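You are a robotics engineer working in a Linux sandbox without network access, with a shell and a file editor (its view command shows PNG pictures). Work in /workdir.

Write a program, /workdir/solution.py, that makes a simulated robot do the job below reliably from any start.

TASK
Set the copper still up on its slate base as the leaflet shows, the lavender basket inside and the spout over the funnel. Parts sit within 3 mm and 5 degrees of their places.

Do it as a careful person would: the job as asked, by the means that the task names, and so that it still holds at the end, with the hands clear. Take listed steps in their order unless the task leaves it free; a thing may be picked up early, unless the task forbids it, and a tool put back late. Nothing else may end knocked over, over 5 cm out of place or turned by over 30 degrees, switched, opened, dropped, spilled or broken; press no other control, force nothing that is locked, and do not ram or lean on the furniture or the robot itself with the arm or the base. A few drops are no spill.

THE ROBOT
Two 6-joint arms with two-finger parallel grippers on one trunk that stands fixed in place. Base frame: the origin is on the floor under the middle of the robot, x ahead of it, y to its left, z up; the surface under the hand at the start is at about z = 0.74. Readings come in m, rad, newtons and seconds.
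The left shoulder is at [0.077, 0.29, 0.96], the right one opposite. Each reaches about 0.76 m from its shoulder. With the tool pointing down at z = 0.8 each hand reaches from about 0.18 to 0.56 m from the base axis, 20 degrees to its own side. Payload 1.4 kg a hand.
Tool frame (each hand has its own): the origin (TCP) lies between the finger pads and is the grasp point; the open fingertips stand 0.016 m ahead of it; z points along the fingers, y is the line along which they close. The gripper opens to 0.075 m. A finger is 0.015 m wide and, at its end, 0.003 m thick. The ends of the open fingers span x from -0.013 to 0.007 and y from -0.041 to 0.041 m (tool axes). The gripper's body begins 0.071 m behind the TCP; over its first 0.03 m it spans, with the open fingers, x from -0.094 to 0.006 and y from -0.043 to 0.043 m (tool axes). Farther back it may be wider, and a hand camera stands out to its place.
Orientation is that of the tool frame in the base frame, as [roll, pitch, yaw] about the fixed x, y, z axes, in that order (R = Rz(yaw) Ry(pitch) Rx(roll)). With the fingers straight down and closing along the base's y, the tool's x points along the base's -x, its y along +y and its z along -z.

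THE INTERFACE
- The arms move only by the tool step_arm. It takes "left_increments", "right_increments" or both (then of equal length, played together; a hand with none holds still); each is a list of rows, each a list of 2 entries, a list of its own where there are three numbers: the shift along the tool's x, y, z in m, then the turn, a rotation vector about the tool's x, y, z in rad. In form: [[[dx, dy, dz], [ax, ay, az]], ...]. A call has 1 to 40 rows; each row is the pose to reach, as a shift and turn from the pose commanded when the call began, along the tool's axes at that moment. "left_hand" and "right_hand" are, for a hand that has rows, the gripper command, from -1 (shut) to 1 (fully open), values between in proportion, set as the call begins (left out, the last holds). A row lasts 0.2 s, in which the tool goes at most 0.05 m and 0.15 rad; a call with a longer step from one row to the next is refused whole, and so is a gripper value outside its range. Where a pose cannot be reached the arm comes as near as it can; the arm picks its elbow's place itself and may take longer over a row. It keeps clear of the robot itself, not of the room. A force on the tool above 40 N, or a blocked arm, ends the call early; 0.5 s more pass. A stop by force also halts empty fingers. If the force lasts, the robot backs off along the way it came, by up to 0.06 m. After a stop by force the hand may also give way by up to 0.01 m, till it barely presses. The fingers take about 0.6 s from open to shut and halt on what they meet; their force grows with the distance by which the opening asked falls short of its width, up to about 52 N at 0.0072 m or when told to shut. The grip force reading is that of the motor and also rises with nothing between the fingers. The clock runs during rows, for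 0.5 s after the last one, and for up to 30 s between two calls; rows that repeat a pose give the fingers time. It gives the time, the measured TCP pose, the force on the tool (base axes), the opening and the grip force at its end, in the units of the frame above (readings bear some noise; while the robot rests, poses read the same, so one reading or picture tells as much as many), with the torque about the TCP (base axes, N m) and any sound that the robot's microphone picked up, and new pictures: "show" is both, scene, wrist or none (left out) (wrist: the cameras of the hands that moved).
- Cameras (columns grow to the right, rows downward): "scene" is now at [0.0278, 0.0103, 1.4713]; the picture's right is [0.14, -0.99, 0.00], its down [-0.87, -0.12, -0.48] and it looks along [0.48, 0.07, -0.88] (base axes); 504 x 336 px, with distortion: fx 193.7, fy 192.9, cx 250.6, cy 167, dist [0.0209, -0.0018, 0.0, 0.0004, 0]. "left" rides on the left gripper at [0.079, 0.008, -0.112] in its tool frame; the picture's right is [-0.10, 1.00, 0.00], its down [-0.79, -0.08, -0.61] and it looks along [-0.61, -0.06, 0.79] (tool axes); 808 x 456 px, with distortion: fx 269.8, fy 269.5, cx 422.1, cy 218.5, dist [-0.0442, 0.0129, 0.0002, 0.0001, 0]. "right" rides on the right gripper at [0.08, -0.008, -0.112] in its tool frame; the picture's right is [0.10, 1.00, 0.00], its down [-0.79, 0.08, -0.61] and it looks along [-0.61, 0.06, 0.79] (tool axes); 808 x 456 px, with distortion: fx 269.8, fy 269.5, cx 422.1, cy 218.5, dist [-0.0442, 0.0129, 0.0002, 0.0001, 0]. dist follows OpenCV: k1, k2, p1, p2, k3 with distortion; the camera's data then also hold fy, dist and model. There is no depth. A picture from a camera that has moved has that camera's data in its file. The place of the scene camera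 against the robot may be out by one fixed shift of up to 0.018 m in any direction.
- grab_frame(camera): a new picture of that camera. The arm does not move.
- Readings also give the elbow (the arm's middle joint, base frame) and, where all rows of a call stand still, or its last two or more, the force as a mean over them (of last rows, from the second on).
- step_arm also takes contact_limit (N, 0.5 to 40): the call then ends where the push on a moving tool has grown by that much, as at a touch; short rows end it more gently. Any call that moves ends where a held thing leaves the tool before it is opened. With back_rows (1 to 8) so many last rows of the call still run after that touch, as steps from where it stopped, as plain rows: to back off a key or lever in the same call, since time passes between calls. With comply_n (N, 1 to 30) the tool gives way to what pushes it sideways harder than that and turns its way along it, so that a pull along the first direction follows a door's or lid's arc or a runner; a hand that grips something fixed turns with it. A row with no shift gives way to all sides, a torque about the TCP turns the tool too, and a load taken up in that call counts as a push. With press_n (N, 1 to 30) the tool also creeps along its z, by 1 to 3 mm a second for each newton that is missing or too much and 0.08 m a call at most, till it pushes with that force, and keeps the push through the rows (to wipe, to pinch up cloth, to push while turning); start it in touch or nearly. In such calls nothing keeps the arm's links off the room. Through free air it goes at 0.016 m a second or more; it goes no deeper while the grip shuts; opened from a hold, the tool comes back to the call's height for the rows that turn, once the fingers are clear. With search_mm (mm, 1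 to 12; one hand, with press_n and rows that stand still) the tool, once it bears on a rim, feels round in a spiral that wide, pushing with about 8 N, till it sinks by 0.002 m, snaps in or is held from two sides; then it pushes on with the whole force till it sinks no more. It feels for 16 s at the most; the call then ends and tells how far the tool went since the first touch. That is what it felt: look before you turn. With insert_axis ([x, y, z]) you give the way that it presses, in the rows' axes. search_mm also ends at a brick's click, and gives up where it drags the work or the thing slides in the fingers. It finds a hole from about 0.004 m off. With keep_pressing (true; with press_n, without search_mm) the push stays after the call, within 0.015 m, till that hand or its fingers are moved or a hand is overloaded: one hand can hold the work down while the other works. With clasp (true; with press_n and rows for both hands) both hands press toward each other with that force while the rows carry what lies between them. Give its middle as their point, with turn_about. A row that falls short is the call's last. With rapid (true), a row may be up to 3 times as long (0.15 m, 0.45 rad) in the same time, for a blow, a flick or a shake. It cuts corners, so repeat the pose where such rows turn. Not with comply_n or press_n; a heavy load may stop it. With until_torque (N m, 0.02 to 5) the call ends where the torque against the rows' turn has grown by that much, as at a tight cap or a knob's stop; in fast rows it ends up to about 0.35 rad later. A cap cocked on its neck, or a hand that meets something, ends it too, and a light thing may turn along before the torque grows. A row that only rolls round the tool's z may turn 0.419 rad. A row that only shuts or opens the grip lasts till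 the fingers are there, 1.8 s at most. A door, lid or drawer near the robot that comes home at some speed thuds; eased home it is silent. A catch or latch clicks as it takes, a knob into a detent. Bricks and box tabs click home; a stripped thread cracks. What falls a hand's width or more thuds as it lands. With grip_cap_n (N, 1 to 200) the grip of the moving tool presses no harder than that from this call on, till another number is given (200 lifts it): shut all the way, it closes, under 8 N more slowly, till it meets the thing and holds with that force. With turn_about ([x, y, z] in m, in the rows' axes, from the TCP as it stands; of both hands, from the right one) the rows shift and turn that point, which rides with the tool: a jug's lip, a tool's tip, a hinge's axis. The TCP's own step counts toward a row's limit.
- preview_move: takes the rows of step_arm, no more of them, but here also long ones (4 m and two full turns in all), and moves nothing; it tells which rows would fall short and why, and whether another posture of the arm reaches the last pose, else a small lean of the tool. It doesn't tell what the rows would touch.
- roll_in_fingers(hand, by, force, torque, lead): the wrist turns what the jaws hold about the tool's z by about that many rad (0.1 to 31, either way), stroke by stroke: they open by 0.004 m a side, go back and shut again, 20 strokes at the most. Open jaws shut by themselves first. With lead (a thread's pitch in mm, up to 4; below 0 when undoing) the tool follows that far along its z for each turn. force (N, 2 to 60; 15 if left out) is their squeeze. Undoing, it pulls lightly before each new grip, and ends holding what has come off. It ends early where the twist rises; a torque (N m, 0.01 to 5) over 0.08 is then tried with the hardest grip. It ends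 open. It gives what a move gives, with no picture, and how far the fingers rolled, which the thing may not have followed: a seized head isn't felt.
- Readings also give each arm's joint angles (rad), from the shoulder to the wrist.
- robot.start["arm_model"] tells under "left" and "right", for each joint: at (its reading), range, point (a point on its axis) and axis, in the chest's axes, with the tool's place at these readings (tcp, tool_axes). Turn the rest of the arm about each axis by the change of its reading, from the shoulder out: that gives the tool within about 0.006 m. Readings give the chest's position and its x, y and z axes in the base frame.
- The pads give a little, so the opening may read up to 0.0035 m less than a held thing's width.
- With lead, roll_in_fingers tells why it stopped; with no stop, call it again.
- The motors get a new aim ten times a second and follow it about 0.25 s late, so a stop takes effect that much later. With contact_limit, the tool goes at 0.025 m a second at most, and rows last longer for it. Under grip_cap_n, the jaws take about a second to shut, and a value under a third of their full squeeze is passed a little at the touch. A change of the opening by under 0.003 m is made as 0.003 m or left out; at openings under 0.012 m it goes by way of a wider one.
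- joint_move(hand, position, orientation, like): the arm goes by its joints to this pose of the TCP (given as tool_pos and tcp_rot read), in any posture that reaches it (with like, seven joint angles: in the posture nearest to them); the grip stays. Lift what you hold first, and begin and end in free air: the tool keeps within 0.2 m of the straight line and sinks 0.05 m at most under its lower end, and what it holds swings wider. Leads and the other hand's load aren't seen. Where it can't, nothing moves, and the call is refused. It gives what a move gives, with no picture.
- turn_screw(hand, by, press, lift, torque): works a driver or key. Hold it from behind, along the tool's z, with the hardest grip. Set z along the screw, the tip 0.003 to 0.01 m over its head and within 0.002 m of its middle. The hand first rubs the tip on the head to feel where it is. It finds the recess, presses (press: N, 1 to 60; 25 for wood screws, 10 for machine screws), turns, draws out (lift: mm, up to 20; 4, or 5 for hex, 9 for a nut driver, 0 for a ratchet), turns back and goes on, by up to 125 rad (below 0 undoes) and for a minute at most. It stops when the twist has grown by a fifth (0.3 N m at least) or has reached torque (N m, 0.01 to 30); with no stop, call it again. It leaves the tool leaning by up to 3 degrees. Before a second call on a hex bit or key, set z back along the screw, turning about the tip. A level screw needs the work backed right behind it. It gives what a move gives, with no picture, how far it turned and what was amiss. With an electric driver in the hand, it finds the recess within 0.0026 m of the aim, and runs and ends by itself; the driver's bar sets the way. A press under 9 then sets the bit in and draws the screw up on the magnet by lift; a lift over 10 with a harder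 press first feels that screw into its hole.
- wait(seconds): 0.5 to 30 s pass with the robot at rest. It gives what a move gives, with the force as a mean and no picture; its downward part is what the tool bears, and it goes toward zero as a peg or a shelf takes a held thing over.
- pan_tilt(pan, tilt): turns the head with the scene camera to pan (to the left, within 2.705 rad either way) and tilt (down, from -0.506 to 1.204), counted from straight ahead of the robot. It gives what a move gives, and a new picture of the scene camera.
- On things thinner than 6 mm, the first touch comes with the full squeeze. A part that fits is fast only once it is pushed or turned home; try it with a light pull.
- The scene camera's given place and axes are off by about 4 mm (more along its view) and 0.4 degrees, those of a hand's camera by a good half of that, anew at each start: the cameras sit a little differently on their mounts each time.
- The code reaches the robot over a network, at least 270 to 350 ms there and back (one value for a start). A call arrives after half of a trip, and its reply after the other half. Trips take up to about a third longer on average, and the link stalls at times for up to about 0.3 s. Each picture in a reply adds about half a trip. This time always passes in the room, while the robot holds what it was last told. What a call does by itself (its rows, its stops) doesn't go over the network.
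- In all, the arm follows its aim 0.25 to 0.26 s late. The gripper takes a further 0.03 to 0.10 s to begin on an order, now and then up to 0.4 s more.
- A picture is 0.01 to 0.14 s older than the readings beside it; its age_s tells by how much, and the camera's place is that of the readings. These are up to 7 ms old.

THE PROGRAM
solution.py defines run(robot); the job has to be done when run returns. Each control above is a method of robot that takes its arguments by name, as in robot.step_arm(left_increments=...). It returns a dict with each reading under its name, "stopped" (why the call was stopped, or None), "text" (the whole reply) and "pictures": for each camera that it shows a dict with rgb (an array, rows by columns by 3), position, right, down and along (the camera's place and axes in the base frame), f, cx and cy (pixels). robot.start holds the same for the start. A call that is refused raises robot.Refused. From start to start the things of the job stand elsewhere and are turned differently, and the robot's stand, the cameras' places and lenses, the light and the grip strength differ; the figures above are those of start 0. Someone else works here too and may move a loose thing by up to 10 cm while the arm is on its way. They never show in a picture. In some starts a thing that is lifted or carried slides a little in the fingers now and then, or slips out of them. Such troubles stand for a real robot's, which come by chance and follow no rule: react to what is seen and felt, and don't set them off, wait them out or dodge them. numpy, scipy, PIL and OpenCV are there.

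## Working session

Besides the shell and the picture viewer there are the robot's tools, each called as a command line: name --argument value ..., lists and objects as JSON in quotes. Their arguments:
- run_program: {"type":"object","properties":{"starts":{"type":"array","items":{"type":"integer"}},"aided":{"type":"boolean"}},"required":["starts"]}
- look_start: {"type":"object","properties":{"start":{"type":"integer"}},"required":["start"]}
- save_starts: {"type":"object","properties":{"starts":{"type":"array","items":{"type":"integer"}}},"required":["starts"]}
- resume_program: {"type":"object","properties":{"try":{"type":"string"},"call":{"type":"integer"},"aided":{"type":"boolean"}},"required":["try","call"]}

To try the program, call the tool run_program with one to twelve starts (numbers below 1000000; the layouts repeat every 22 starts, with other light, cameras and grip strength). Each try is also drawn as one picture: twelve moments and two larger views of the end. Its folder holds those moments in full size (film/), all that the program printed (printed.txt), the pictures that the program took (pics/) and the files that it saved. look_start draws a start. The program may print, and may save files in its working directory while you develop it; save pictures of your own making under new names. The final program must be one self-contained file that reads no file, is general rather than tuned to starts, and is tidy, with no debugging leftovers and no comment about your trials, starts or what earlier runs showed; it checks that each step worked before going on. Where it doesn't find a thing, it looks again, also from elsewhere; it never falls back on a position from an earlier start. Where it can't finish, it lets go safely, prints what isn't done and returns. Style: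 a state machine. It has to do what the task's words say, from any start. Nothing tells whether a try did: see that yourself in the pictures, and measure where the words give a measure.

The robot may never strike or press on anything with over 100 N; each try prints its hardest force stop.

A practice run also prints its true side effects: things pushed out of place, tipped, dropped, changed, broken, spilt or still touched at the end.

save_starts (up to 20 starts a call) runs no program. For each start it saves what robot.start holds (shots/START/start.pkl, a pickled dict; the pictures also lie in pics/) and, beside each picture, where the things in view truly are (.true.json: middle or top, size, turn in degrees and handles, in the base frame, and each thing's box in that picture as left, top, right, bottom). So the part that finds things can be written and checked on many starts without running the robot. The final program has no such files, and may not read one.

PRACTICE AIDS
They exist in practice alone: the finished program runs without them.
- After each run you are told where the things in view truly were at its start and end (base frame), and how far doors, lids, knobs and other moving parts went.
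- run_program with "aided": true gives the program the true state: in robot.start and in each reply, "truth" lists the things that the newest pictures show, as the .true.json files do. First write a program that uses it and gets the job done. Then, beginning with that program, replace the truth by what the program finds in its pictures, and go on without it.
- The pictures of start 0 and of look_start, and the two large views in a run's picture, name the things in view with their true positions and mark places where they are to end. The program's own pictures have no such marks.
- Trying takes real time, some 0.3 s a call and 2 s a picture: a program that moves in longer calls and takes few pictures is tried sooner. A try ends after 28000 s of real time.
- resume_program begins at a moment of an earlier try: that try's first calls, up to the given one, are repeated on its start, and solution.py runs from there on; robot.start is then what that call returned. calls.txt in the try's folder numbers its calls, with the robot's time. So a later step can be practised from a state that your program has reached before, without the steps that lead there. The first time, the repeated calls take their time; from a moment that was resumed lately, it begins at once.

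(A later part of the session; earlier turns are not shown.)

```bash
cd /workdir && cat src/40* 
```

```text
# ---------------------------------------------------------------- pictures and the fit of outlines

BEARINGS = 8
PLANES = np.float32([[1 / 3, 1.2, 0], [1 / 3, -1.2, 1.2], [1 / 3, 0, -1.2]])  # from red, green and blue
TONE_PLANES = np.float32([[1 / 3, 1, 0], [1 / 3, -1, -1], [1 / 3, 0, 1]])


def tool_pose(reply, hand):
    R = Rotation.from_euler("xyz", reply[hand + "_tcp_rot"]).as_matrix()
    return pose(R, reply[hand + "_tool_pos"])


def sample(image, uv, method=cv2.INTER_LINEAR):
    """The image's values at pixel places (..., 2)."""
    flat = np.asarray(uv, np.float32).reshape(-1, 2)
    padded = np.vstack([flat, np.zeros((-len(flat) % 1024 + 1024, 2), np.float32)]).reshape(-1, 1024, 2)
    values = cv2.remap(image, padded, None, method, borderMode=cv2.BORDER_REPLICATE)
    return values.reshape((-1,) + image.shape[2:])[:len(flat)].reshape(uv.shape[:-1] + image.shape[2:])


class View:
    """One picture of a hand camera, with the arm's state when it was taken."""

    def __init__(self, calibration, picture, q, gap):
        self.calibration, self.hand, self.q, self.gap = calibration, calibration.hand, q, gap
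        self.rgb = picture["rgb"]
        self.focal = np.array([picture["f"], picture.get("fy", picture["f"])])
        self.middle = np.array([picture["cx"], picture["cy"]])
        self.distortion = picture.get("dist", np.zeros(5))
        self.play = np.zeros(6)
        self.update()
        self.clear = self.clear_of_gripper()
        self.distances = self.edge_distances()
        self.soft, self.table_tones = cv2.GaussianBlur(self.rgb, (0, 0), 0.6), np.float32(0)
        self.table_tones = self.tones_of_table()

    def update(self):
        self.frames = self.calibration.frames(self.q, self.play)
        self.tool = self.frames[-1]
        self.camera = self.tool @ self.calibration.mount()
        self.eye = self.camera[:3, 3]

    def project(self, points):
        """Pixel places of points of the room, and whether they fall into the picture."""
        local = (points - self.eye) @ self.camera[:3, :3]
        xy = np.clip(local[..., :2] / np.maximum(local[..., 2:], 1e-3), -2.2, 2.2)
        k1, k2, p1, p2, k3 = self.distortion
        x, y = xy[..., 0], xy[..., 1]
        r2 = x * x + y * y
        radial = 1 + r2 * (k1 + r2 * (k2 + r2 * k3))
        u = (x * radial + 2 * p1 * x * y + p2 * (r2 + 2 * x * x)) * self.focal[0] + self.middle[0]
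        v = (y * radial + p1 * (r2 + 2 * y * y) + 2 * p2 * x * y) * self.focal[1] + self.middle[1]
        rows, columns = self.rgb.shape[:2]
        inside = (local[..., 2] > 0.02) & (u > 3) & (u < columns - 4) & (v > 3) & (v < rows - 4)
        return np.stack([u, v], -1), inside

    def gripper(self):
        """The meshes of the hand's two fingers and its body, with their poses."""
        return [(mesh, self.tool @ shift(y=side * self.gap / 2)) for side, mesh in FINGERS.items()] + [(PALM, self.tool)]

    def clear_of_gripper(self):
        """A mask of the pixels that the hand's own body and fingers leave free."""
        mask = np.ones(self.rgb.shape[:2], np.uint8)
        for mesh, M in self.gripper():
            for quad in self.project(apply(M, mesh.quads))[0]:
                cv2.fillConvexPoly(mask, quad.round().astype(np.int32), 0)
        return cv2.erode(mask, np.ones((7, 7), np.uint8))

    def tones(self, uv):
        """Brightness, redness and blueness at pixel places as logarithms, with the table top's own at zero."""
        return np.log(sample(self.soft, uv) + np.float32(8)) @ TONE_PLANES - self.table_tones

    def tones_of_table(self):
        uv, seen = self.sees(np.mgrid[0.18:0.62:0.008, -0.25:0.55:0.008, TABLE_Z:1].reshape(3, -1).T)
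        table = self.tones(uv[seen] if seen.sum() > 100 else np.argwhere(self.clear.T)[::50])
        low, high = np.percentile(table[:, 0], (45, 90))
        return np.median(table[(table[:, 0] >= low) & (table[:, 0] <= high)], 0)

    def edge_distances(self):
        """One picture below the other for each bearing: quarter pixels to the nearest edge of that bearing."""
        smooth = cv2.GaussianBlur(self.rgb @ PLANES, (0, 0), 0.8)
        du, dv = (cv2.Sobel(smooth, cv2.CV_32F, k, 1 - k) / 8 for k in (1, 0))
        uu, vv, uv = (du * du).sum(2), (dv * dv).sum(2), (du * dv).sum(2)
        bearing = np.arctan2(2 * uv, uu - vv) / 2
        strength = 1000 * np.sqrt(uu + vv) / (smooth[..., 0] + 30)
        edges = cv2.Canny(*((strength * f(bearing)).astype(np.int16) for f in (np.cos, np.sin)), 30, 55, L2gradient=True)
        edges = (edges > 0) & (self.clear > 0)
        steps = bearing / np.pi * BEARINGS
        others = [~edges | (np.abs((steps - k + BEARINGS / 2) % BEARINGS - BEARINGS / 2) > 0.9) for k in range(BEARINGS)]
        distances = [cv2.distanceTransform(mask.astype(np.uint8), cv2.DIST_L2, 3) for mask in others]
        return np.minimum(4 * np.vstack(distances), 255).astype(np.uint8)

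    def distance_to_edge(self, uv, normal):
        rows = self.rgb.shape[0]
        bearing = np.round(np.arctan2(normal[:, 1], normal[:, 0]) / np.pi * BEARINGS) % BEARINGS
        places = np.stack([uv[..., 0], np.clip(uv[..., 1], 0, rows - 1) + np.float32(rows * bearing)], -1)
        return sample(self.distances, places, cv2.INTER_NEAREST) / np.float32(4)

    def sees(self, points):
        uv, inside = self.project(points)
        return uv, inside & (sample(self.clear, uv, cv2.INTER_NEAREST) > 0)

    def edges_across(self, uv, normal, reach):
        """The strongest edges on short lines across an outline: their offsets (px) and contrasts."""
        steps = np.arange(-reach - 1, reach + 1.25, 0.5)
        tangent = normal[:, ::-1] * (1, -1)
        lines = uv[:, None] + steps[:, None] * normal[:, None]
        profile = sum(sample(self.rgb, lines + k * tangent[:, None], cv2.INTER_CUBIC) @ PLANES for k in (-1, 0, 1)) / 3
        slope = np.linalg.norm(profile[:, 3:] - profile[:, :-3], axis=2)
        a, b, c = slope[:, :-2], slope[:, 1:-1], slope[:, 2:]
        peak = (b > a) & (b >= c)
        offset = steps[1:-4] + 0.75 + peak * 0.25 * (a - c) / np.minimum(a - 2 * b + c, -1e-6)
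        contrast = peak * b / ((profile[:, 4:-1, 0] + profile[:, 1:-4, 0]) / 2 + 30)
        best = np.argsort(-contrast, axis=1)[:, :4]
        return np.take_along_axis(offset, best, 1), np.take_along_axis(contrast, best, 1)


def behind_deck(eyes, points):
    """Whether the robot's own deck hides points from eyes above it."""
    ahead, down = DECK_FRONT + 8 * MM - eyes[..., 0], eyes[..., 2] - DECK_TOP
    return (ahead > 0) & (down * (points - eyes)[..., 0] < ahead * (eyes - points)[..., 2])


def in_sight(eye, points, obstacles):
    """Which points are behind none of some meshes at their poses."""
    seen, points = ~behind_deck(eye, points), points + 2 * MM * unit(eye - points)
    for mesh, M in obstacles:
        back = inverse(M)
        seen[seen] = mesh.cast(apply(back, eye), apply(back, points[seen]))[0] > 1
    return seen


class Outline:
    """What a view should show of a mesh at a pose."""

    def __init__(self, view, mesh, M, others=(), spacing=3.0, masked=True):
        points, normal, rim, face = mesh.outline(apply(inverse(M), view.eye), spacing / view.focal[0])
        points, normal = apply(M, points), normal @ M[:3, :3].T
        uv, seen = view.sees(points) if masked else view.project(points)
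        seen[seen] = in_sight(view.eye, points[seen], others)
        self.points, self.uv, self.rim, self.stuff = points[seen], uv[seen], rim[seen], mesh.stuff[face[seen]]
        normal, self.round = normal[seen], mesh.round[face[seen]]
        along = unit(np.cross(self.points - view.eye, normal))
        self.normal = unit(view.project(self.points + 1e-4 * along)[0] - self.uv)[:, ::-1] * (1, -1)
        gain = ((view.project(self.points + 1e-4 * normal)[0] - self.uv) * self.normal).sum(1) / 1e-4
        self.normal *= np.sign(gain)[:, None]
        pull = normal * np.abs(gain)[:, None]
        facet_moment = self.round * (np.cross(self.points - M[:3, 3], pull) @ M[:3, 2])
        self.wrench = np.hstack([pull, np.cross(self.points, pull) - np.outer(facet_moment, M[:3, 2])])

    def __len__(self):
        return len(self.uv)

    def only(self, chosen):
        for field in ("points", "uv", "rim", "round", "stuff", "normal", "wrench"):
            setattr(self, field, getattr(self, field)[chosen])
        return self

    def flow(self, view):
        """How the pixels move with each part of a twist."""
        ways = [np.broadcast_to(axis, self.points.shape) for axis in (X, Y, Z)]
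        ways += [np.cross(axis, self.points) for axis in (X, Y, Z)]
        return np.stack([(view.project(self.points + 1e-4 * way)[0] - self.uv) / 1e-4 for way in ways], -1)

    def match(self, view, reach):
        """For each point, the offset of the likeliest edge and a weight for it."""
        offset, contrast = view.edges_across(self.uv, self.normal, reach)
        merit = np.clip(contrast - 0.04, 0, 0.25) ** 1.5 * np.exp(-0.5 * (2.5 * offset / reach) ** 2)
        best = merit.argmax(1)[:, None]
        offset, merit = np.take_along_axis(offset, best, 1)[:, 0], np.take_along_axis(merit, best, 1)[:, 0]
        return offset, merit / (merit + 0.008) / (1 + (3 * offset / reach) ** 2) * np.where(self.rim, 1, 0.6)


def finger_outlines(view):
    fingers = view.gripper()[:2]
    outlines = [Outline(view, *finger, [other], masked=False) for finger, other in zip(fingers, fingers[::-1])]
    return [o.only(o.rim & (apply(inverse(view.tool), o.points)[:, 2] > -44 * MM)) for o in outlines]


def twists_about(point, R=np.eye(3)):
    """Columns: shifts along, and turns about, the axes R set at a point."""
    return np.block([[R, np.cross(point, R.T).T], [np.zeros((3, 3)), R]])


class Thing:
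    """A thing's pose is in the room's frame, or in the tool frame of the hand that holds it."""

    def __init__(self, name, mesh, slot):
        self.name, self.mesh, self.slot = name, mesh, slice(slot, slot + 6)
        self.pose, self.holder = None, None

    def centre(self):
        return apply(self.pose, self.mesh.centre)


class World:
    """All that is estimated, with one covariance: both arms' calibrations, the things' poses and some views' play."""

    EDGE_NOISE = 0.5
    FREE_POINTS = 30
    DRIFT = 0.08 * MM

    def __init__(self):
        size = len(Calibration.SPREAD)
        self.arms = {hand: Calibration(hand) for hand in HANDS}
        self.arm_slot = {hand: slice(k * size, (k + 1) * size) for k, hand in enumerate(HANDS)}
        self.things = {name: Thing(name, mesh, 2 * size + 6 * k) for k, (name, mesh) in enumerate(MESHES.items())}
        self.first_covariance = np.diag(np.r_[Calibration.SPREAD, Calibration.SPREAD, np.ones(6 * len(MESHES))] ** 2)
        seats = np.r_[16:22, size + 16:size + 22]
        self.first_covariance[np.ix_(seats, seats)] += np.tile(np.diag(Calibration.TRUNK_SPREAD ** 2), (2, 2))
        self.covariance = self.first_covariance.copy()
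        self.tools, self.views = {}, []
        self.steady = None  # a view whose hand holds still with its load while the other one moves

    def play_slot(self, view):
        first = len(self.first_covariance) + 6 * self.views.index(view)
        return slice(first, first + 6)

    def admit(self, view, earlier=(), slack=1.0):
        """Makes a new view's play one of the unknowns, and drops that of all others but some earlier ones."""
        kept = [each for each in self.views if each in earlier]
        index = np.r_[(slice(len(self.first_covariance)), *map(self.play_slot, kept))]
        self.covariance = linalg.block_diag(self.covariance[np.ix_(index, index)], np.diag(slack * Calibration.PLAY) ** 2)
        self.views = kept + [view]
        return view

    def put(self, name, M, spread, holder=None, about=(0, 0, 0)):
        """Sets a thing's pose afresh. The spread is of shifts, and of turns about a point of its mesh."""
        thing = self.things[name]
        thing.pose, thing.holder = M.copy(), holder
        self.covariance[thing.slot, :] = self.covariance[:, thing.slot] = 0
        ways = twists_about(M[:3, :3] @ about) * spread
        self.covariance[thing.slot, thing.slot] = ways @ ways.T

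    def age(self):
        """Lets all estimates grow a little less sure."""
        for slot in self.arm_slot.values():
            self.covariance[slot, slot] += np.diag(np.square(0.015 * Calibration.SPREAD))
        self.jolt(self.things, self.DRIFT)

    def jolt(self, names, spread):
        """Allows for things having been pushed a little along the table."""
        for name in names:
            slot = self.things[name].slot
            self.covariance[slot, slot] += np.diag(np.square(spread * np.array([1, 1, 0.3, 2, 2, 6])))

    def known(self):
        return [name for name, thing in self.things.items() if thing.pose is not None]

    def bearer(self, thing, view):
        """The view that tells where the hand stands that holds a thing, or None."""
        return next((each for each in (view, self.steady) if each is not None and each.hand == thing.holder), None)

    def in_room(self, thing, view=None):
        if thing.holder is None:
            return thing.pose
        bearer = self.bearer(thing, view)
        return (self.tools[thing.holder] if bearer is None else bearer.tool) @ thing.pose

    def obstacles(self, view=None, but=None):
        hand = [] if self.steady in (None, view) else self.steady.gripper()
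        return hand + [(thing.mesh, self.in_room(thing, view)) for thing in self.things.values()
                       if thing.pose is not None and thing.name != but]

    def outline(self, view, name, M=None, spacing=3.0):
        thing = self.things[name]
        return Outline(view, thing.mesh, self.in_room(thing, view) if M is None else M, self.obstacles(view, name), spacing)

    def snapshot(self):
        return ({hand: arm.values.copy() for hand, arm in self.arms.items()}, self.covariance.copy(),
                {name: (None if t.pose is None else t.pose.copy(), t.holder) for name, t in self.things.items()},
                {view: view.play.copy() for view in self.views})

    def restore(self, snapshot):
        values, covariance, poses, plays = snapshot
        self.covariance, self.views = covariance.copy(), list(plays)
        for hand in HANDS:
            self.arms[hand].values = values[hand].copy()
        for name, (M, holder) in poses.items():
            self.things[name].pose, self.things[name].holder = None if M is None else M.copy(), holder
        for view, play in plays.items():
            view.play[:] = play
            view.update()

    def motions(self, view):
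        """How the tool and the camera of a view move with each unknown."""
        slot, twists = self.arm_slot[view.hand].start, joint_twists(view.frames)
        tool = np.zeros((6, len(self.covariance)))
        tool[:, slot:slot + 6], tool[:, self.play_slot(view)] = twists + view.calibration.seat_twists(), twists
        tool[:, slot + 6:slot + 10] = (twists * view.calibration.torques(view.frames))[:, 1:5]
        tool[:, slot + 16:slot + 22] = twists_about(Calibration.CHEST)
        camera = tool.copy()
        camera[:, slot + 10:slot + 16] = twists_about(view.eye, view.camera[:3, :3])
        return tool, camera

    def search(self, views, names):
        """A coarse step for all estimates: tries many within their spread and keeps the best on the edges."""
        count = len(self.covariance)
        root, seen = np.linalg.cholesky(self.covariance), []
        for view in views:
            camera = self.motions(view)[1]
            for outline, motion in filter(None, (self.relative_motion(view, name, camera, 3) for name in names)):
                if len(outline) >= 8:
                    seen.append((view, outline, motion @ root))
        if not seen:
            return np.zeros(count)
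        total = sum(len(outline) for _, outline, _ in seen)
        seen = [(view, outline.only(slice(None, None, total // 400 + 1)), motion) for view, outline, motion in seen]
        flows = [outline.flow(view) @ motion for view, outline, motion in seen]
        stacked = np.concatenate(flows).reshape(-1, count)
        power, ways = np.linalg.eigh(stacked.T @ stacked / (len(stacked) / 2))
        ways, pixels = ways[:, power > 0.3], np.sqrt(power[power > 0.3])
        if not len(pixels):
            return np.zeros(count)
        flows = [np.float32(flow @ ways).reshape(-1, len(pixels)).T for flow in flows]
        random = np.random.default_rng(0)
        tries = random.normal(0, 1.3, (int(np.clip(20 * np.prod(np.maximum(pixels / 2, 1)), 300, 4000)), len(pixels)))
        blur = max(2.0, pixels.max() / 3)
        while True:
            score = -0.004 * (tries ** 2).sum(1)
            for (view, outline, _), flow in zip(seen, flows):
                uv = np.float32(outline.uv) + (np.float32(tries) @ flow).reshape(len(tries), -1, 2)
                near = 1 / (1 + (view.distance_to_edge(uv, outline.normal) / blur) ** 2)
                score += near @ np.where(outline.rim, 1, 0.6) / (len(stacked) / 2)
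            best = tries[np.argsort(-score)[:max(5, len(tries) // 40)]]
            if blur < 1.2:
                return root @ ways @ best[0]
            blur *= 0.75
            tries = np.vstack([best, np.repeat(best, 24, 0)])
            tries[len(best):] += random.normal(0, 1, tries[len(best):].shape) * np.minimum(0.7, 0.8 * blur / pixels)

    def fit(self, views, names, reaches=(4, 3, 2, 1.5), fingers=False, search=False, moved=0.0):
        """Moves all estimates so that the named things' outlines lie on edges in the views.

        They may begin by having moved away from the middle of their spread.
        """
        prior, moved = np.linalg.inv(self.covariance), moved + np.zeros(len(self.covariance))
        if search:
            moved += self.advance(self.search(views, names))
        for reach in reaches:
            normal, pull = prior.copy(), -prior @ moved
            for view in views:
                tool, camera = self.motions(view)
                seen = [self.relative_motion(view, name, camera, reach) for name in names]
                if fingers:
                    seen += [(outline, tool - camera) for outline in finger_outlines(view)]
                for outline, motion in filter(None, seen):
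                    if len(outline) < 8:
                        continue
                    offset, weight = outline.match(view, reach)
                    weight *= min(1, self.FREE_POINTS / (weight.sum() + 1e-9)) / max(self.EDGE_NOISE, reach / 6) ** 2
                    weighted = outline.wrench.T * weight
                    normal += motion.T @ (weighted @ outline.wrench) @ motion
                    pull += motion.T @ (weighted @ offset)
            moved += self.advance(np.linalg.solve(normal, pull))
        self.covariance = np.linalg.inv(normal)

    def relative_motion(self, view, name, camera, reach):
        """A thing's outline in a view, and how it moves against the camera with each unknown."""
        thing = self.things[name]
        bearer = self.bearer(thing, view)
        if thing.pose is None or (thing.holder is not None and bearer is None):
            return None
        M = self.in_room(thing, view)
        if not view.project(apply(M, thing.mesh.corners[::7]))[1].any():
            return None
        if thing.holder is None:
            motion = -camera
            motion[:, thing.slot] = twists_about(M[:3, 3])
        else:
            motion = self.motions(bearer)[0] - camera
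            motion[:, thing.slot] = twists_about(M[:3, 3], bearer.tool[:3, :3])
        return self.outline(view, name, M, max(2.5, reach)), motion

    def advance(self, step):
        for hand in HANDS:
            self.arms[hand].values += step[self.arm_slot[hand]]
        for thing in self.things.values():
            if thing.pose is not None:
                thing.pose = nudged(thing.pose, step[thing.slot])
        for view in self.views:
            view.play += step[self.play_slot(view)]
            view.update()
        return step

    def support(self, views, name, M=None):
        """The share of a thing's visible rim that lies on an edge, and how many rim points are visible."""
        good = total = 0
        for view in views:
            outline = self.outline(view, name, M)
            if len(outline):
                offset, contrast = view.edges_across(outline.uv, outline.normal, 2)
                good += (((np.abs(offset) < 1.0) & (contrast > 0.07)).any(1) & outline.rim).sum()
                total += outline.rim.sum()
        return good / max(total, 1), total
```

```bash
cd /workdir && cat src/50* 
```

```text
# ---------------------------------------------------------------- finding things

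TONES = {  # brightness, redness and blueness against the table: their means and spreads
    "copper": ((-0.7, 0.46, -0.32), (0.7, 0.15, 0.27)), "brass": ((-0.65, 0.19, -0.6), (0.7, 0.11, 0.24)),
    "iron": ((-1.4, 0, 0.1), (0.42, 0.12, 0.17)), "slate": ((-0.52, -0.1, 0.16), (0.28, 0.055, 0.075)),
    "glass": ((-0.42, -0.29, 0.42), (0.35, 0.14, 0.15)), "lavender": ((-0.5, 0.13, 0.66), (0.4, 0.09, 0.18)),
    "white": ((-0.25, -0.03, 0.14), (0.6, 0.06, 0.065)), "navy": ((-0.6, -0.07, 0.3), (0.5, 0.09, 0.12)),
    "oak": ((-0.3, 0.13, -0.17), (0.45, 0.055, 0.075)), "paper": ((-0.5, -0.1, 0.2), (0.5, 0.08, 0.09)),
    "cork": ((-0.55, 0.19, -0.2), (0.5, 0.055, 0.085)), "table": ((-0.15, 0.01, 0.0), (0.45, 0.05, 0.055))}
TONED_LIKE = {"steel": "white"}
FIXTURES = ("base", "block")
ROUND = ("burner", "boiler", "basket", "dome", "flask", "funnel", "thermometer")
NEARLY_ROUND = ("wide stand", "tall stand", "pot")
LARGE = ("block", "boiler", "pot", "dome", "wide stand", "tall stand", "burner", "basket", "flask")
SMALL = ("pipe", "thermometer", "funnel")
LONG = ("block", "pipe", "thermometer")
TABLE_AREA = ((0.1, -0.58), (0.88, 0.74))


def likeness(tones, stuff):
    mean, spread = np.float32(TONES[TONED_LIKE.get(stuff, stuff)])
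    return np.exp(-0.5 * np.square((tones - mean) / spread) @ np.ones(3, np.float32))


def lying(mesh, R, height=TABLE_Z):
    """The mesh turned by R, its centre over the origin and its lowest point at a height."""
    return pose(R, (*-(R @ mesh.centre)[:2], height - (mesh.corners @ R[2]).min()))


@functools.cache
def resting_rolls(name):
    """The rolls about its x axis at which a thing can rest on the table, the likeliest first."""
    if name in FIXTURES:
        return [0.0]
    if name == "pipe":
        return [91 * DEG, -91 * DEG]
    mesh, rolls = MESHES[name], np.arange(181 if name == "funnel" else 150) * DEG
    height = -((mesh.corners - mesh.mass_centre)[:, 1:] @ (np.sin(rolls), np.cos(rolls))).min(0)
    stable = rolls[(height == ndimage.minimum_filter1d(height, 11)) & (rolls != 149 * DEG)]
    stable = list(stable) + [-roll for roll in stable if name == "pot" and roll > 0]
    return sorted(stable, key=abs)[name == "thermometer":]


def likely_rolls(name):
    """The resting rolls, and those of the pipe when it leans on something."""
    return resting_rolls(name) + [roll * DEG for roll in (0, 60, -60, 30, -30) if name == "pipe"]


def levelled(name, M):
    """The same pose; a round part that leans is spun so that its x axis is level."""
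    if name in ROUND and np.hypot(*M[2, :2]) > 0.05:
        return M @ pose(rot_z(heading(M[2, :2]) - np.pi / 2))
    return M


class Volume:
    """For each stuff and each point of a grid over the table: the share of the views that show it there."""

    CELL, LEVEL, LEVELS = 4 * MM, 9 * MM, 11
    LOW_CLUTTER = 0.085

    def __init__(self, views=(), obstacles=()):
        (x0, y0), (x1, y1) = TABLE_AREA
        self.origin = np.array([x0, y0, TABLE_Z + 3 * MM])
        self.shape = (self.LEVELS, int((x1 - x0) / self.CELL), int((y1 - y0) / self.CELL))
        level, row, column = np.indices(self.shape).reshape(3, -1)
        self.points = np.float32(self.origin + np.column_stack([row * self.CELL, column * self.CELL, level * self.LEVEL]))
        self.coarse = np.ravel_multi_index((level - level % 2, row - row % 2, column - column % 2), self.shape)
        self.places = self.points[:self.shape[1] * self.shape[2], :2]
        self.sums = {stuff: np.zeros(self.shape, np.float32) for stuff in TONES}
        self.total = np.full(self.shape, 0.3, np.float32)
        self.on_table, self.barred = np.ones(self.shape[1:], bool), np.zeros(self.shape[1:], bool)
        for view in views:
            self.add(view, obstacles)

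    def add(self, view, obstacles):
        uv, seen = map(np.concatenate, zip(*map(view.sees, np.array_split(self.points, 24))))
        tested = seen & (self.coarse == np.arange(len(seen)))
        tested[tested] = ~in_sight(view.eye, self.points[tested], obstacles)
        seen = np.flatnonzero(seen & ~tested[self.coarse])
        weight = np.minimum(0.3 ** 2 / np.square(self.points[seen] - np.float32(view.eye)).sum(1), 1)
        tones = view.tones(uv[seen])
        self.total.ravel()[seen] += weight
        for stuff, sums in self.sums.items():
            sums.ravel()[seen] += weight * likeness(tones, stuff)

    def share(self, stuff):
        return self.sums[stuff] / self.total

    def table_edges(self):
        """The x of the table's near edge and the y of its right edge."""
        bare, (xs, ys) = self.share("table")[0], self.places.T.reshape((2,) + self.shape[1:])
        xs, ys = xs[:, 0], ys[0]
        near = xs[np.argmax(np.percentile(bare[:, (ys > -0.15) & (ys < 0.5)], 70, axis=1) > 0.5)]
        along = np.percentile(bare[(xs > near + 0.01) & (xs < near + 0.45)], 80, axis=0)
        step = ndimage.gaussian_filter1d(along, 1.5, order=1) * (ndimage.minimum_filter1d(along, 9) < 0.55)
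        beyond = np.maximum.accumulate(ndimage.uniform_filter1d(along, 7)) < 0.65
        return near, ys[np.argmax(step * ndimage.maximum_filter1d(beyond, 9))]

    def keep_to_table(self, near, right):
        self.on_table = (self.places > (near - 15 * MM, right - 15 * MM)).all(1).reshape(self.shape[1:])

    def footprint(self, mesh, M, margin=8 * MM):
        near = np.flatnonzero(np.linalg.norm(self.places - apply(M, mesh.centre)[:2], axis=1) < mesh.radius)
        free = np.ones(self.shape[1:], bool)
        free.ravel()[near] = np.isnan(mesh.tops(M, self.places[near])[0])
        return (ndimage.distance_transform_edt(free) * self.CELL <= margin) & ~free.all()

    def bar_vessels(self, world):
        """Rules out the places that known things with a bottom take up."""
        for name in set(world.known()) & {*ROUND, "pot"}:
            if world.things[name].holder is None:
                self.barred |= self.footprint(MESHES[name], world.things[name].pose, 0)

    def large_things(self, world):
        """The cells under large things other than the known ones."""
        covered = (self.share("table")[0] < 0.25) & self.on_table
        for thing in world.things.values():
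            if thing.pose is not None:
                covered &= ~self.footprint(thing.mesh, thing.pose, (20 if thing.name in SMALL else 8) * MM)
        return ndimage.binary_opening(covered, np.ones((15, 15)))

    def clutter(self, covered):
        """The heights of large things that are no parts: sheets at the back lean away, the rest are low."""
        labels, rows = ndimage.label(covered)[0], np.arange(self.shape[1])[:, None]
        behind = covered & np.isin(labels, labels[-12:])
        front = ndimage.median_filter(np.where(behind.any(0), behind.argmax(0), len(rows)), 45)
        paper = (self.share("paper")[0] * ((rows >= front) & (rows < front + 15))).sum(0) / 15
        front = np.where(ndimage.grey_closing(paper, 25) > 0.2, front, len(rows))
        depth = np.maximum(rows + 1 - ndimage.minimum_filter1d(front, 3), 0) * self.CELL
        return np.maximum(np.minimum(1.9 * depth, 0.28), self.LOW_CLUTTER * (covered & ~behind))

    def probes(self, mesh, M):
        """Points in a thing's faces and on the table beside it, each with a stuff to look for and a weight."""
        random = np.random.default_rng(0)
        shown = mesh.area * np.clip(mesh.normal @ M[2, :3] + 0.8, 0, 1)
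        face = random.choice(len(shown), 1500, p=shown / shown.sum())
        mix = random.dirichlet(np.ones(4) / 2, len(face))
        points = apply(M, np.einsum("nk,nkd->nd", mix, mesh.quads[face]) - 1.5 * MM * mesh.normal[face])
        stuff = np.array([TONED_LIKE.get(s, s) for s in mesh.stuff[face]])
        usable = (points[:, 2] < self.origin[2] + self.LEVELS * self.LEVEL) & np.isin(stuff, list(TONES))
        kinds, counts = np.unique(stuff[usable], return_counts=True)
        bearing = random.uniform(0, 2 * np.pi, len(points))
        beside = (points[:, :2] + 16 * MM * np.column_stack([np.cos(bearing), np.sin(bearing)]))[usable]
        beside = beside[np.isnan(mesh.tops(M, beside)[0]) & (cKDTree(points[:, :2]).query(beside)[0] > 7 * MM)]
        probes = []
        for kind, weight in zip(kinds, counts ** 0.7 / (counts ** 0.7).sum()):
            inner = points[usable & (stuff == kind)][:int(80 * weight) + 3]
            outer = random.permutation(beside)[:int(40 * weight) + 3]
            for sought, within, without in ((kind, 1.0, -0.6), ("table", -0.5, 0.4)):
                probes += [(p[:2], p[2], sought, within * weight / len(inner)) for p in inner]
                probes += [(p, TABLE_Z, sought, without * weight / len(outer)) for p in outer]
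        return probes

    def peaks(self, mesh, M, yaws, count):
        """The places where a thing, resting as M and turned to one of the yaws, best matches the colours."""
        probes = self.probes(mesh, M)
        pad = int(max(np.linalg.norm(probe[0]) for probe in probes) / self.CELL) + 2
        shares = {stuff: np.where(self.barred, np.float32(0.5 * (stuff == "table")), self.share(stuff))
                  for stuff in {probe[2] for probe in probes}}
        padded = {stuff: np.pad(share, ((0, 0), (pad, pad), (pad, pad)), "edge") for stuff, share in shares.items()}
        scores = np.repeat(np.float32((self.on_table & ~self.barred) - 1.0)[None], len(yaws), 0)
        for score, yaw in zip(scores, yaws):
            R = rot_z(yaw)[:2, :2] / self.CELL
            for xy, z, stuff, weight in probes:
                i, j = np.round(R @ xy).astype(int) + pad
                level = min(max(round((z - self.origin[2]) / self.LEVEL), 0), self.LEVELS - 1)
                score += np.float32(weight) * padded[stuff][level, i:i + self.shape[1], j:j + self.shape[2]]
        found = []
        for _ in range(count):
            k, i, j = np.unravel_index(scores.argmax(), scores.shape)
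            found.append((scores[k, i, j], pose(rot_z(yaws[k]), (*self.origin[:2] + (i * self.CELL, j * self.CELL), 0)) @ M))
            scores[np.abs(wrap(yaws - yaws[k])) < 35 * DEG, max(i - 4, 0):i + 5, max(j - 4, 0):j + 5] = -1
        return found


def candidates(volume, name, rolls, heights=(TABLE_Z,)):
    """Likely poses of a thing: the best of each way of resting first, then the others."""
    mesh, found = MESHES[name], []
    for roll, height in itertools.product(rolls, heights):
        standing = abs(np.sin(roll)) < 0.01
        span = 1 if standing and name in ROUND + ("pot",) else 90 if standing and "stand" in name else 360
        yaws = np.arange(0, span, 6 if mesh.radius > 0.08 else 15) * DEG
        peaks = volume.peaks(mesh, lying(mesh, rot_x(roll), height), yaws, 8)
        found += [(score - 0.04 * rank + (rank == 0), M) for rank, (score, M) in enumerate(peaks)]
    yield from [M for _, M in sorted(found, key=lambda entry: -entry[0])][:24]


def racked(world, name):
    """The poses in which a small part may stand in the holes of the oak block."""
    block = world.things["block"].pose
    if block is None or name not in SMALL:
        return []
    if name == "pipe":
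        return [block @ shift(HOLES[0] * MM - 0.14, 0, 0.045)]
    return [block @ shift(x * MM, 0, 0.006) for x in HOLES]


def askew(name, seat):
    """The poses of a part on its seat: straight, and caught on the rim to each side."""
    tilt = min(np.arctan2(SEATS[name].depth, MESHES[name].radius), 25 * DEG)
    lean = shift(z=SEATS[name].depth / 2) @ pose(rot_y(tilt))
    return [seat] + [seat @ pose(rot_z(yaw)) @ lean @ pose(rot_z(-yaw)) for yaw in np.arange(6) * np.pi / 3]


def best_views(world, views, name, M, count):
    """The views that show most of a thing, and from nearest by."""
    corners, obstacles = MESHES[name].corners, world.obstacles(but=name)
    points, worth = apply(M, corners[::len(corners) // 40 + 1]), []
    for view in views:
        seen = in_sight(view.eye, points[view.sees(points)[1]], obstacles).sum() / len(points)
        worth.append(seen ** 2 / np.linalg.norm(view.eye - points.mean(0)))
    return [views[k] for k in np.argsort(worth)[::-1][:count] if worth[k] > 0.1]


def colour_match(world, views, name):
    """How well the pixels just within a thing's rim have the tones of its stuffs."""
    values = []
    for view in views:
        outline = world.outline(view, name)
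        tones = view.tones(outline.uv - 1.7 * outline.normal)
        for stuff in set(outline.stuff) & (set(TONES) | set(TONED_LIKE)):
            values += list(likeness(tones[outline.rim & (outline.stuff == stuff)], stuff))
    return np.mean(values) if values else 0.0


def best_spin(world, views, name, spins=np.arange(-30, 31, 1.5) * DEG):
    """The turn about its axis that best puts a nearly round thing's legs or spout on edges, and whether it stands out."""
    if name not in NEARLY_ROUND:
        return 0.0, False
    thing, merits = world.things[name], np.zeros(len(spins))
    for k, view in itertools.product(range(len(spins)), views):
        outline = world.outline(view, name, world.in_room(thing, view) @ pose(rot_z(spins[k])))
        if len(outline.only(~outline.round)):
            within, beside = (likeness(view.tones(outline.uv + step * outline.normal), outline.stuff[0]) for step in (-1.5, 2))
            merits[k] += (1 / (1 + (view.distance_to_edge(outline.uv, outline.normal) / 1.5) ** 2) - 0.4 + within - beside).sum()
    spin = spins[merits.argmax()]
    return spin, merits.max() > merits[np.abs(spins - spin) > 4 * DEG].max(initial=0) + 5


def settle(world, name, slack=3 * MM, topple=4 * DEG):
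    """Sets a thing down at its fitted pose, firmly if it rests on the table in one of its usual ways."""
    mesh, M = MESHES[name], levelled(name, world.things[name].pose)
    low = apply(M, mesh.corners)[:, 2].min() - TABLE_Z
    for roll in resting_rolls(name):
        if name in FIXTURES or (angle_between(M[2, :3], rot_x(roll)[2]) < topple and abs(low) < 3 * MM):
            M = shift(*apply(M, mesh.centre)[:2]) @ lying(mesh, rot_z(heading(M[:3, 0])) @ rot_x(roll))
            tip = (0.1 if abs(np.sin(roll)) < 0.01 else 0.7) * DEG
            return world.put(name, M, [slack, slack, 0.3 * MM, tip, tip, 10 * DEG], about=mesh.centre)
    world.put(name, M, [slack] * 3 + [10 * DEG] * 3, about=mesh.centre)


def end_for_end(name, M):
    """The pose of a long thing that covers the same place the other way round."""
    axis, point = ((0.142, 0, 0.99), np.array([73, 0, 15.5]) * MM) if name == "pipe" else (M[2, :3], MESHES[name].centre)
    return M @ shift(*point) @ pose(turn(np.pi * unit(np.array(axis)))) @ shift(*-point)


def locate(world, views, name, poses):
    """Tries poses for a thing against the views, and keeps the best one if it is good enough."""
    def attempt(M):
        chosen = best_views(world, views, name, M, 5)
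        if not chosen:
            return 0.0, M
        world.put(name, M, spread, about=mesh.centre)
        world.fit(chosen, [name], (3, 2), search=True)
        share, count = world.support(chosen, name)
        result = share * min(1, count / 40) + 0.5 * colour_match(world, chosen, name), world.things[name].pose
        world.restore(before)
        return result

    mesh, before, best = MESHES[name], world.snapshot(), (0.0, np.eye(4))
    spread = [5 * MM, 5 * MM, 0.3 * MM, 0.1 * DEG, 0.1 * DEG, 4 * DEG] if name in FIXTURES else \
        [3.5 * MM, 3.5 * MM, 3 * MM, 6 * DEG, 6 * DEG, (4 if mesh.radius > 0.08 else 12) * DEG]
    for tried, M in enumerate(poses):
        best = max(best, attempt(M), key=lambda entry: entry[0])
        if best[0] > 1.0 and tried >= 2 or best[0] > 1.15:
            break
    for _ in range(2):
        if 0.5 < best[0] < 1.15:
            others = [best[1], end_for_end(name, best[1])][:1 + (name in LONG)]
            best = max(best, *map(attempt, others), key=lambda entry: entry[0])
    if best[0] < (0.72 if name in FIXTURES else 0.92 if name in SMALL else 0.8):
        return False
    world.things[name].pose, world.things[name].holder = best[1], None
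    chosen = best_views(world, views, name, best[1], 8)
    if name in NEARLY_ROUND:
        spin, _ = best_spin(world, chosen[:6], name, np.arange(0, 360 if name == "pot" else 90, 3) * DEG)
        world.things[name].pose = best[1] @ pose(rot_z(spin))
    settle(world, name)
    world.fit(chosen, [name], (3, 2, 1.5))
    return True


def locate_base(world, views):
    """Finds the base in pictures of arms that are not yet calibrated, and calibrates them on it."""
    before, best = world.snapshot(), (0.0, None)
    for M in candidates(Volume(views), "base", [0.0]):
        for M in (M, M @ pose(rot_z(np.pi))):
            world.put("base", M, [10 * MM, 10 * MM, 0.3 * MM, 0.1 * DEG, 0.1 * DEG, 3.5 * DEG])
            chosen = best_views(world, views, "base", M, 4)
            merit = sum(align(world, view, ["base"], 0.7) for view in chosen) / 4
            if merit > best[0]:
                best = merit, world.snapshot(), chosen
            world.restore(before)
        if best[0] > 0.8:
            break
    if best[0] < 0.4:
        return False
    world.restore(best[1])
    left = [view for view in best_views(world, views, "base", world.things["base"].pose, len(views)) if view not in best[2]]
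    for _ in range(2):
        left = [view for view in left if not align(world, view, ["base"], 0.7)]
    return True


def fit_afresh(world, views):
    """One fit of both arms and all known things to all views, free of the order in which they were found."""
    names = world.known()
    world.covariance = linalg.block_diag(world.first_covariance, *(np.diag(Calibration.PLAY ** 2) for _ in world.views))
    for name in names:
        settle(world, name, 0.2)
    moved = [arm.values - arm.USUAL for arm in world.arms.values()] + [np.zeros(6 * len(MESHES))] + [v.play for v in world.views]
    world.fit(views, names, (3, 2, 2, 1.5), fingers=True, moved=np.concatenate(moved))


def align(world, view, names, least):
    """Fits one view to known things. Gives the share of their rims on edges, or 0 and no change below the least."""
    before = world.snapshot()
    world.fit([view], names, search=True)
    shares, counts = np.transpose([world.support([view], name) for name in names])
    share = shares @ counts / max(counts.sum(), 40)
    if share < least:
        world.restore(before)
    return share if share >= least else 0.0


def misfits(world, view, name):
    """Whether a view shows that a thing is not as estimated; of the pot, its turn counts too."""
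    share, count = world.support([view], name)
    spin, plain = best_spin(world, [view], name) if name == "pot" and count >= 30 else (0.0, False)
    return count >= 30 and (share < 0.5 or plain and abs(spin) > 3.5 * DEG)


def gone(world, view, name):
    """Whether a good part of a thing should show, and does not even by its colour."""
    return world.support([view], name)[1] >= 50 and colour_match(world, [view], name) < 0.4


def refit(world, views, name):
    """Fits one thing by itself, with ever more slack while it fits poorly. Tells whether it was found."""
    thing, before = world.things[name], world.snapshot()
    best, looseness = (-1.0,), np.repeat([2.2 * MM, 4 * DEG], 3)
    if thing.holder is None and apply(thing.pose, thing.mesh.corners)[:, 2].min() < TABLE_Z + 3 * MM:
        looseness[2:5] /= 10
    for slack in (0, 1, 2.5):
        world.restore(before)
        if slack:
            world.put(name, thing.pose, slack * looseness, thing.holder, thing.mesh.centre)
        world.fit(views, [name], search=True)
        spin, plain = best_spin(world, views, name)
        if plain and abs(spin) > 2 * DEG:
            spread = [0.7 * MM] * 3 + [0.7 * DEG, 0.7 * DEG, 2 * DEG]
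            world.put(name, thing.pose @ pose(rot_z(spin)), spread, thing.holder, thing.mesh.centre)
            world.fit(views, [name], (2, 1.5))
        share, count = world.support(views, name)
        if count < 30 and not slack:
            return True
        merit = share * min(1, count / 30) - 0.14 * (slack > 0)
        if merit > best[0]:
            best = merit, world.snapshot()
        if best[0] > 0.75:
            break
    found = best[0] > 0.48
    world.restore(best[1] if found else before)
    return found
```

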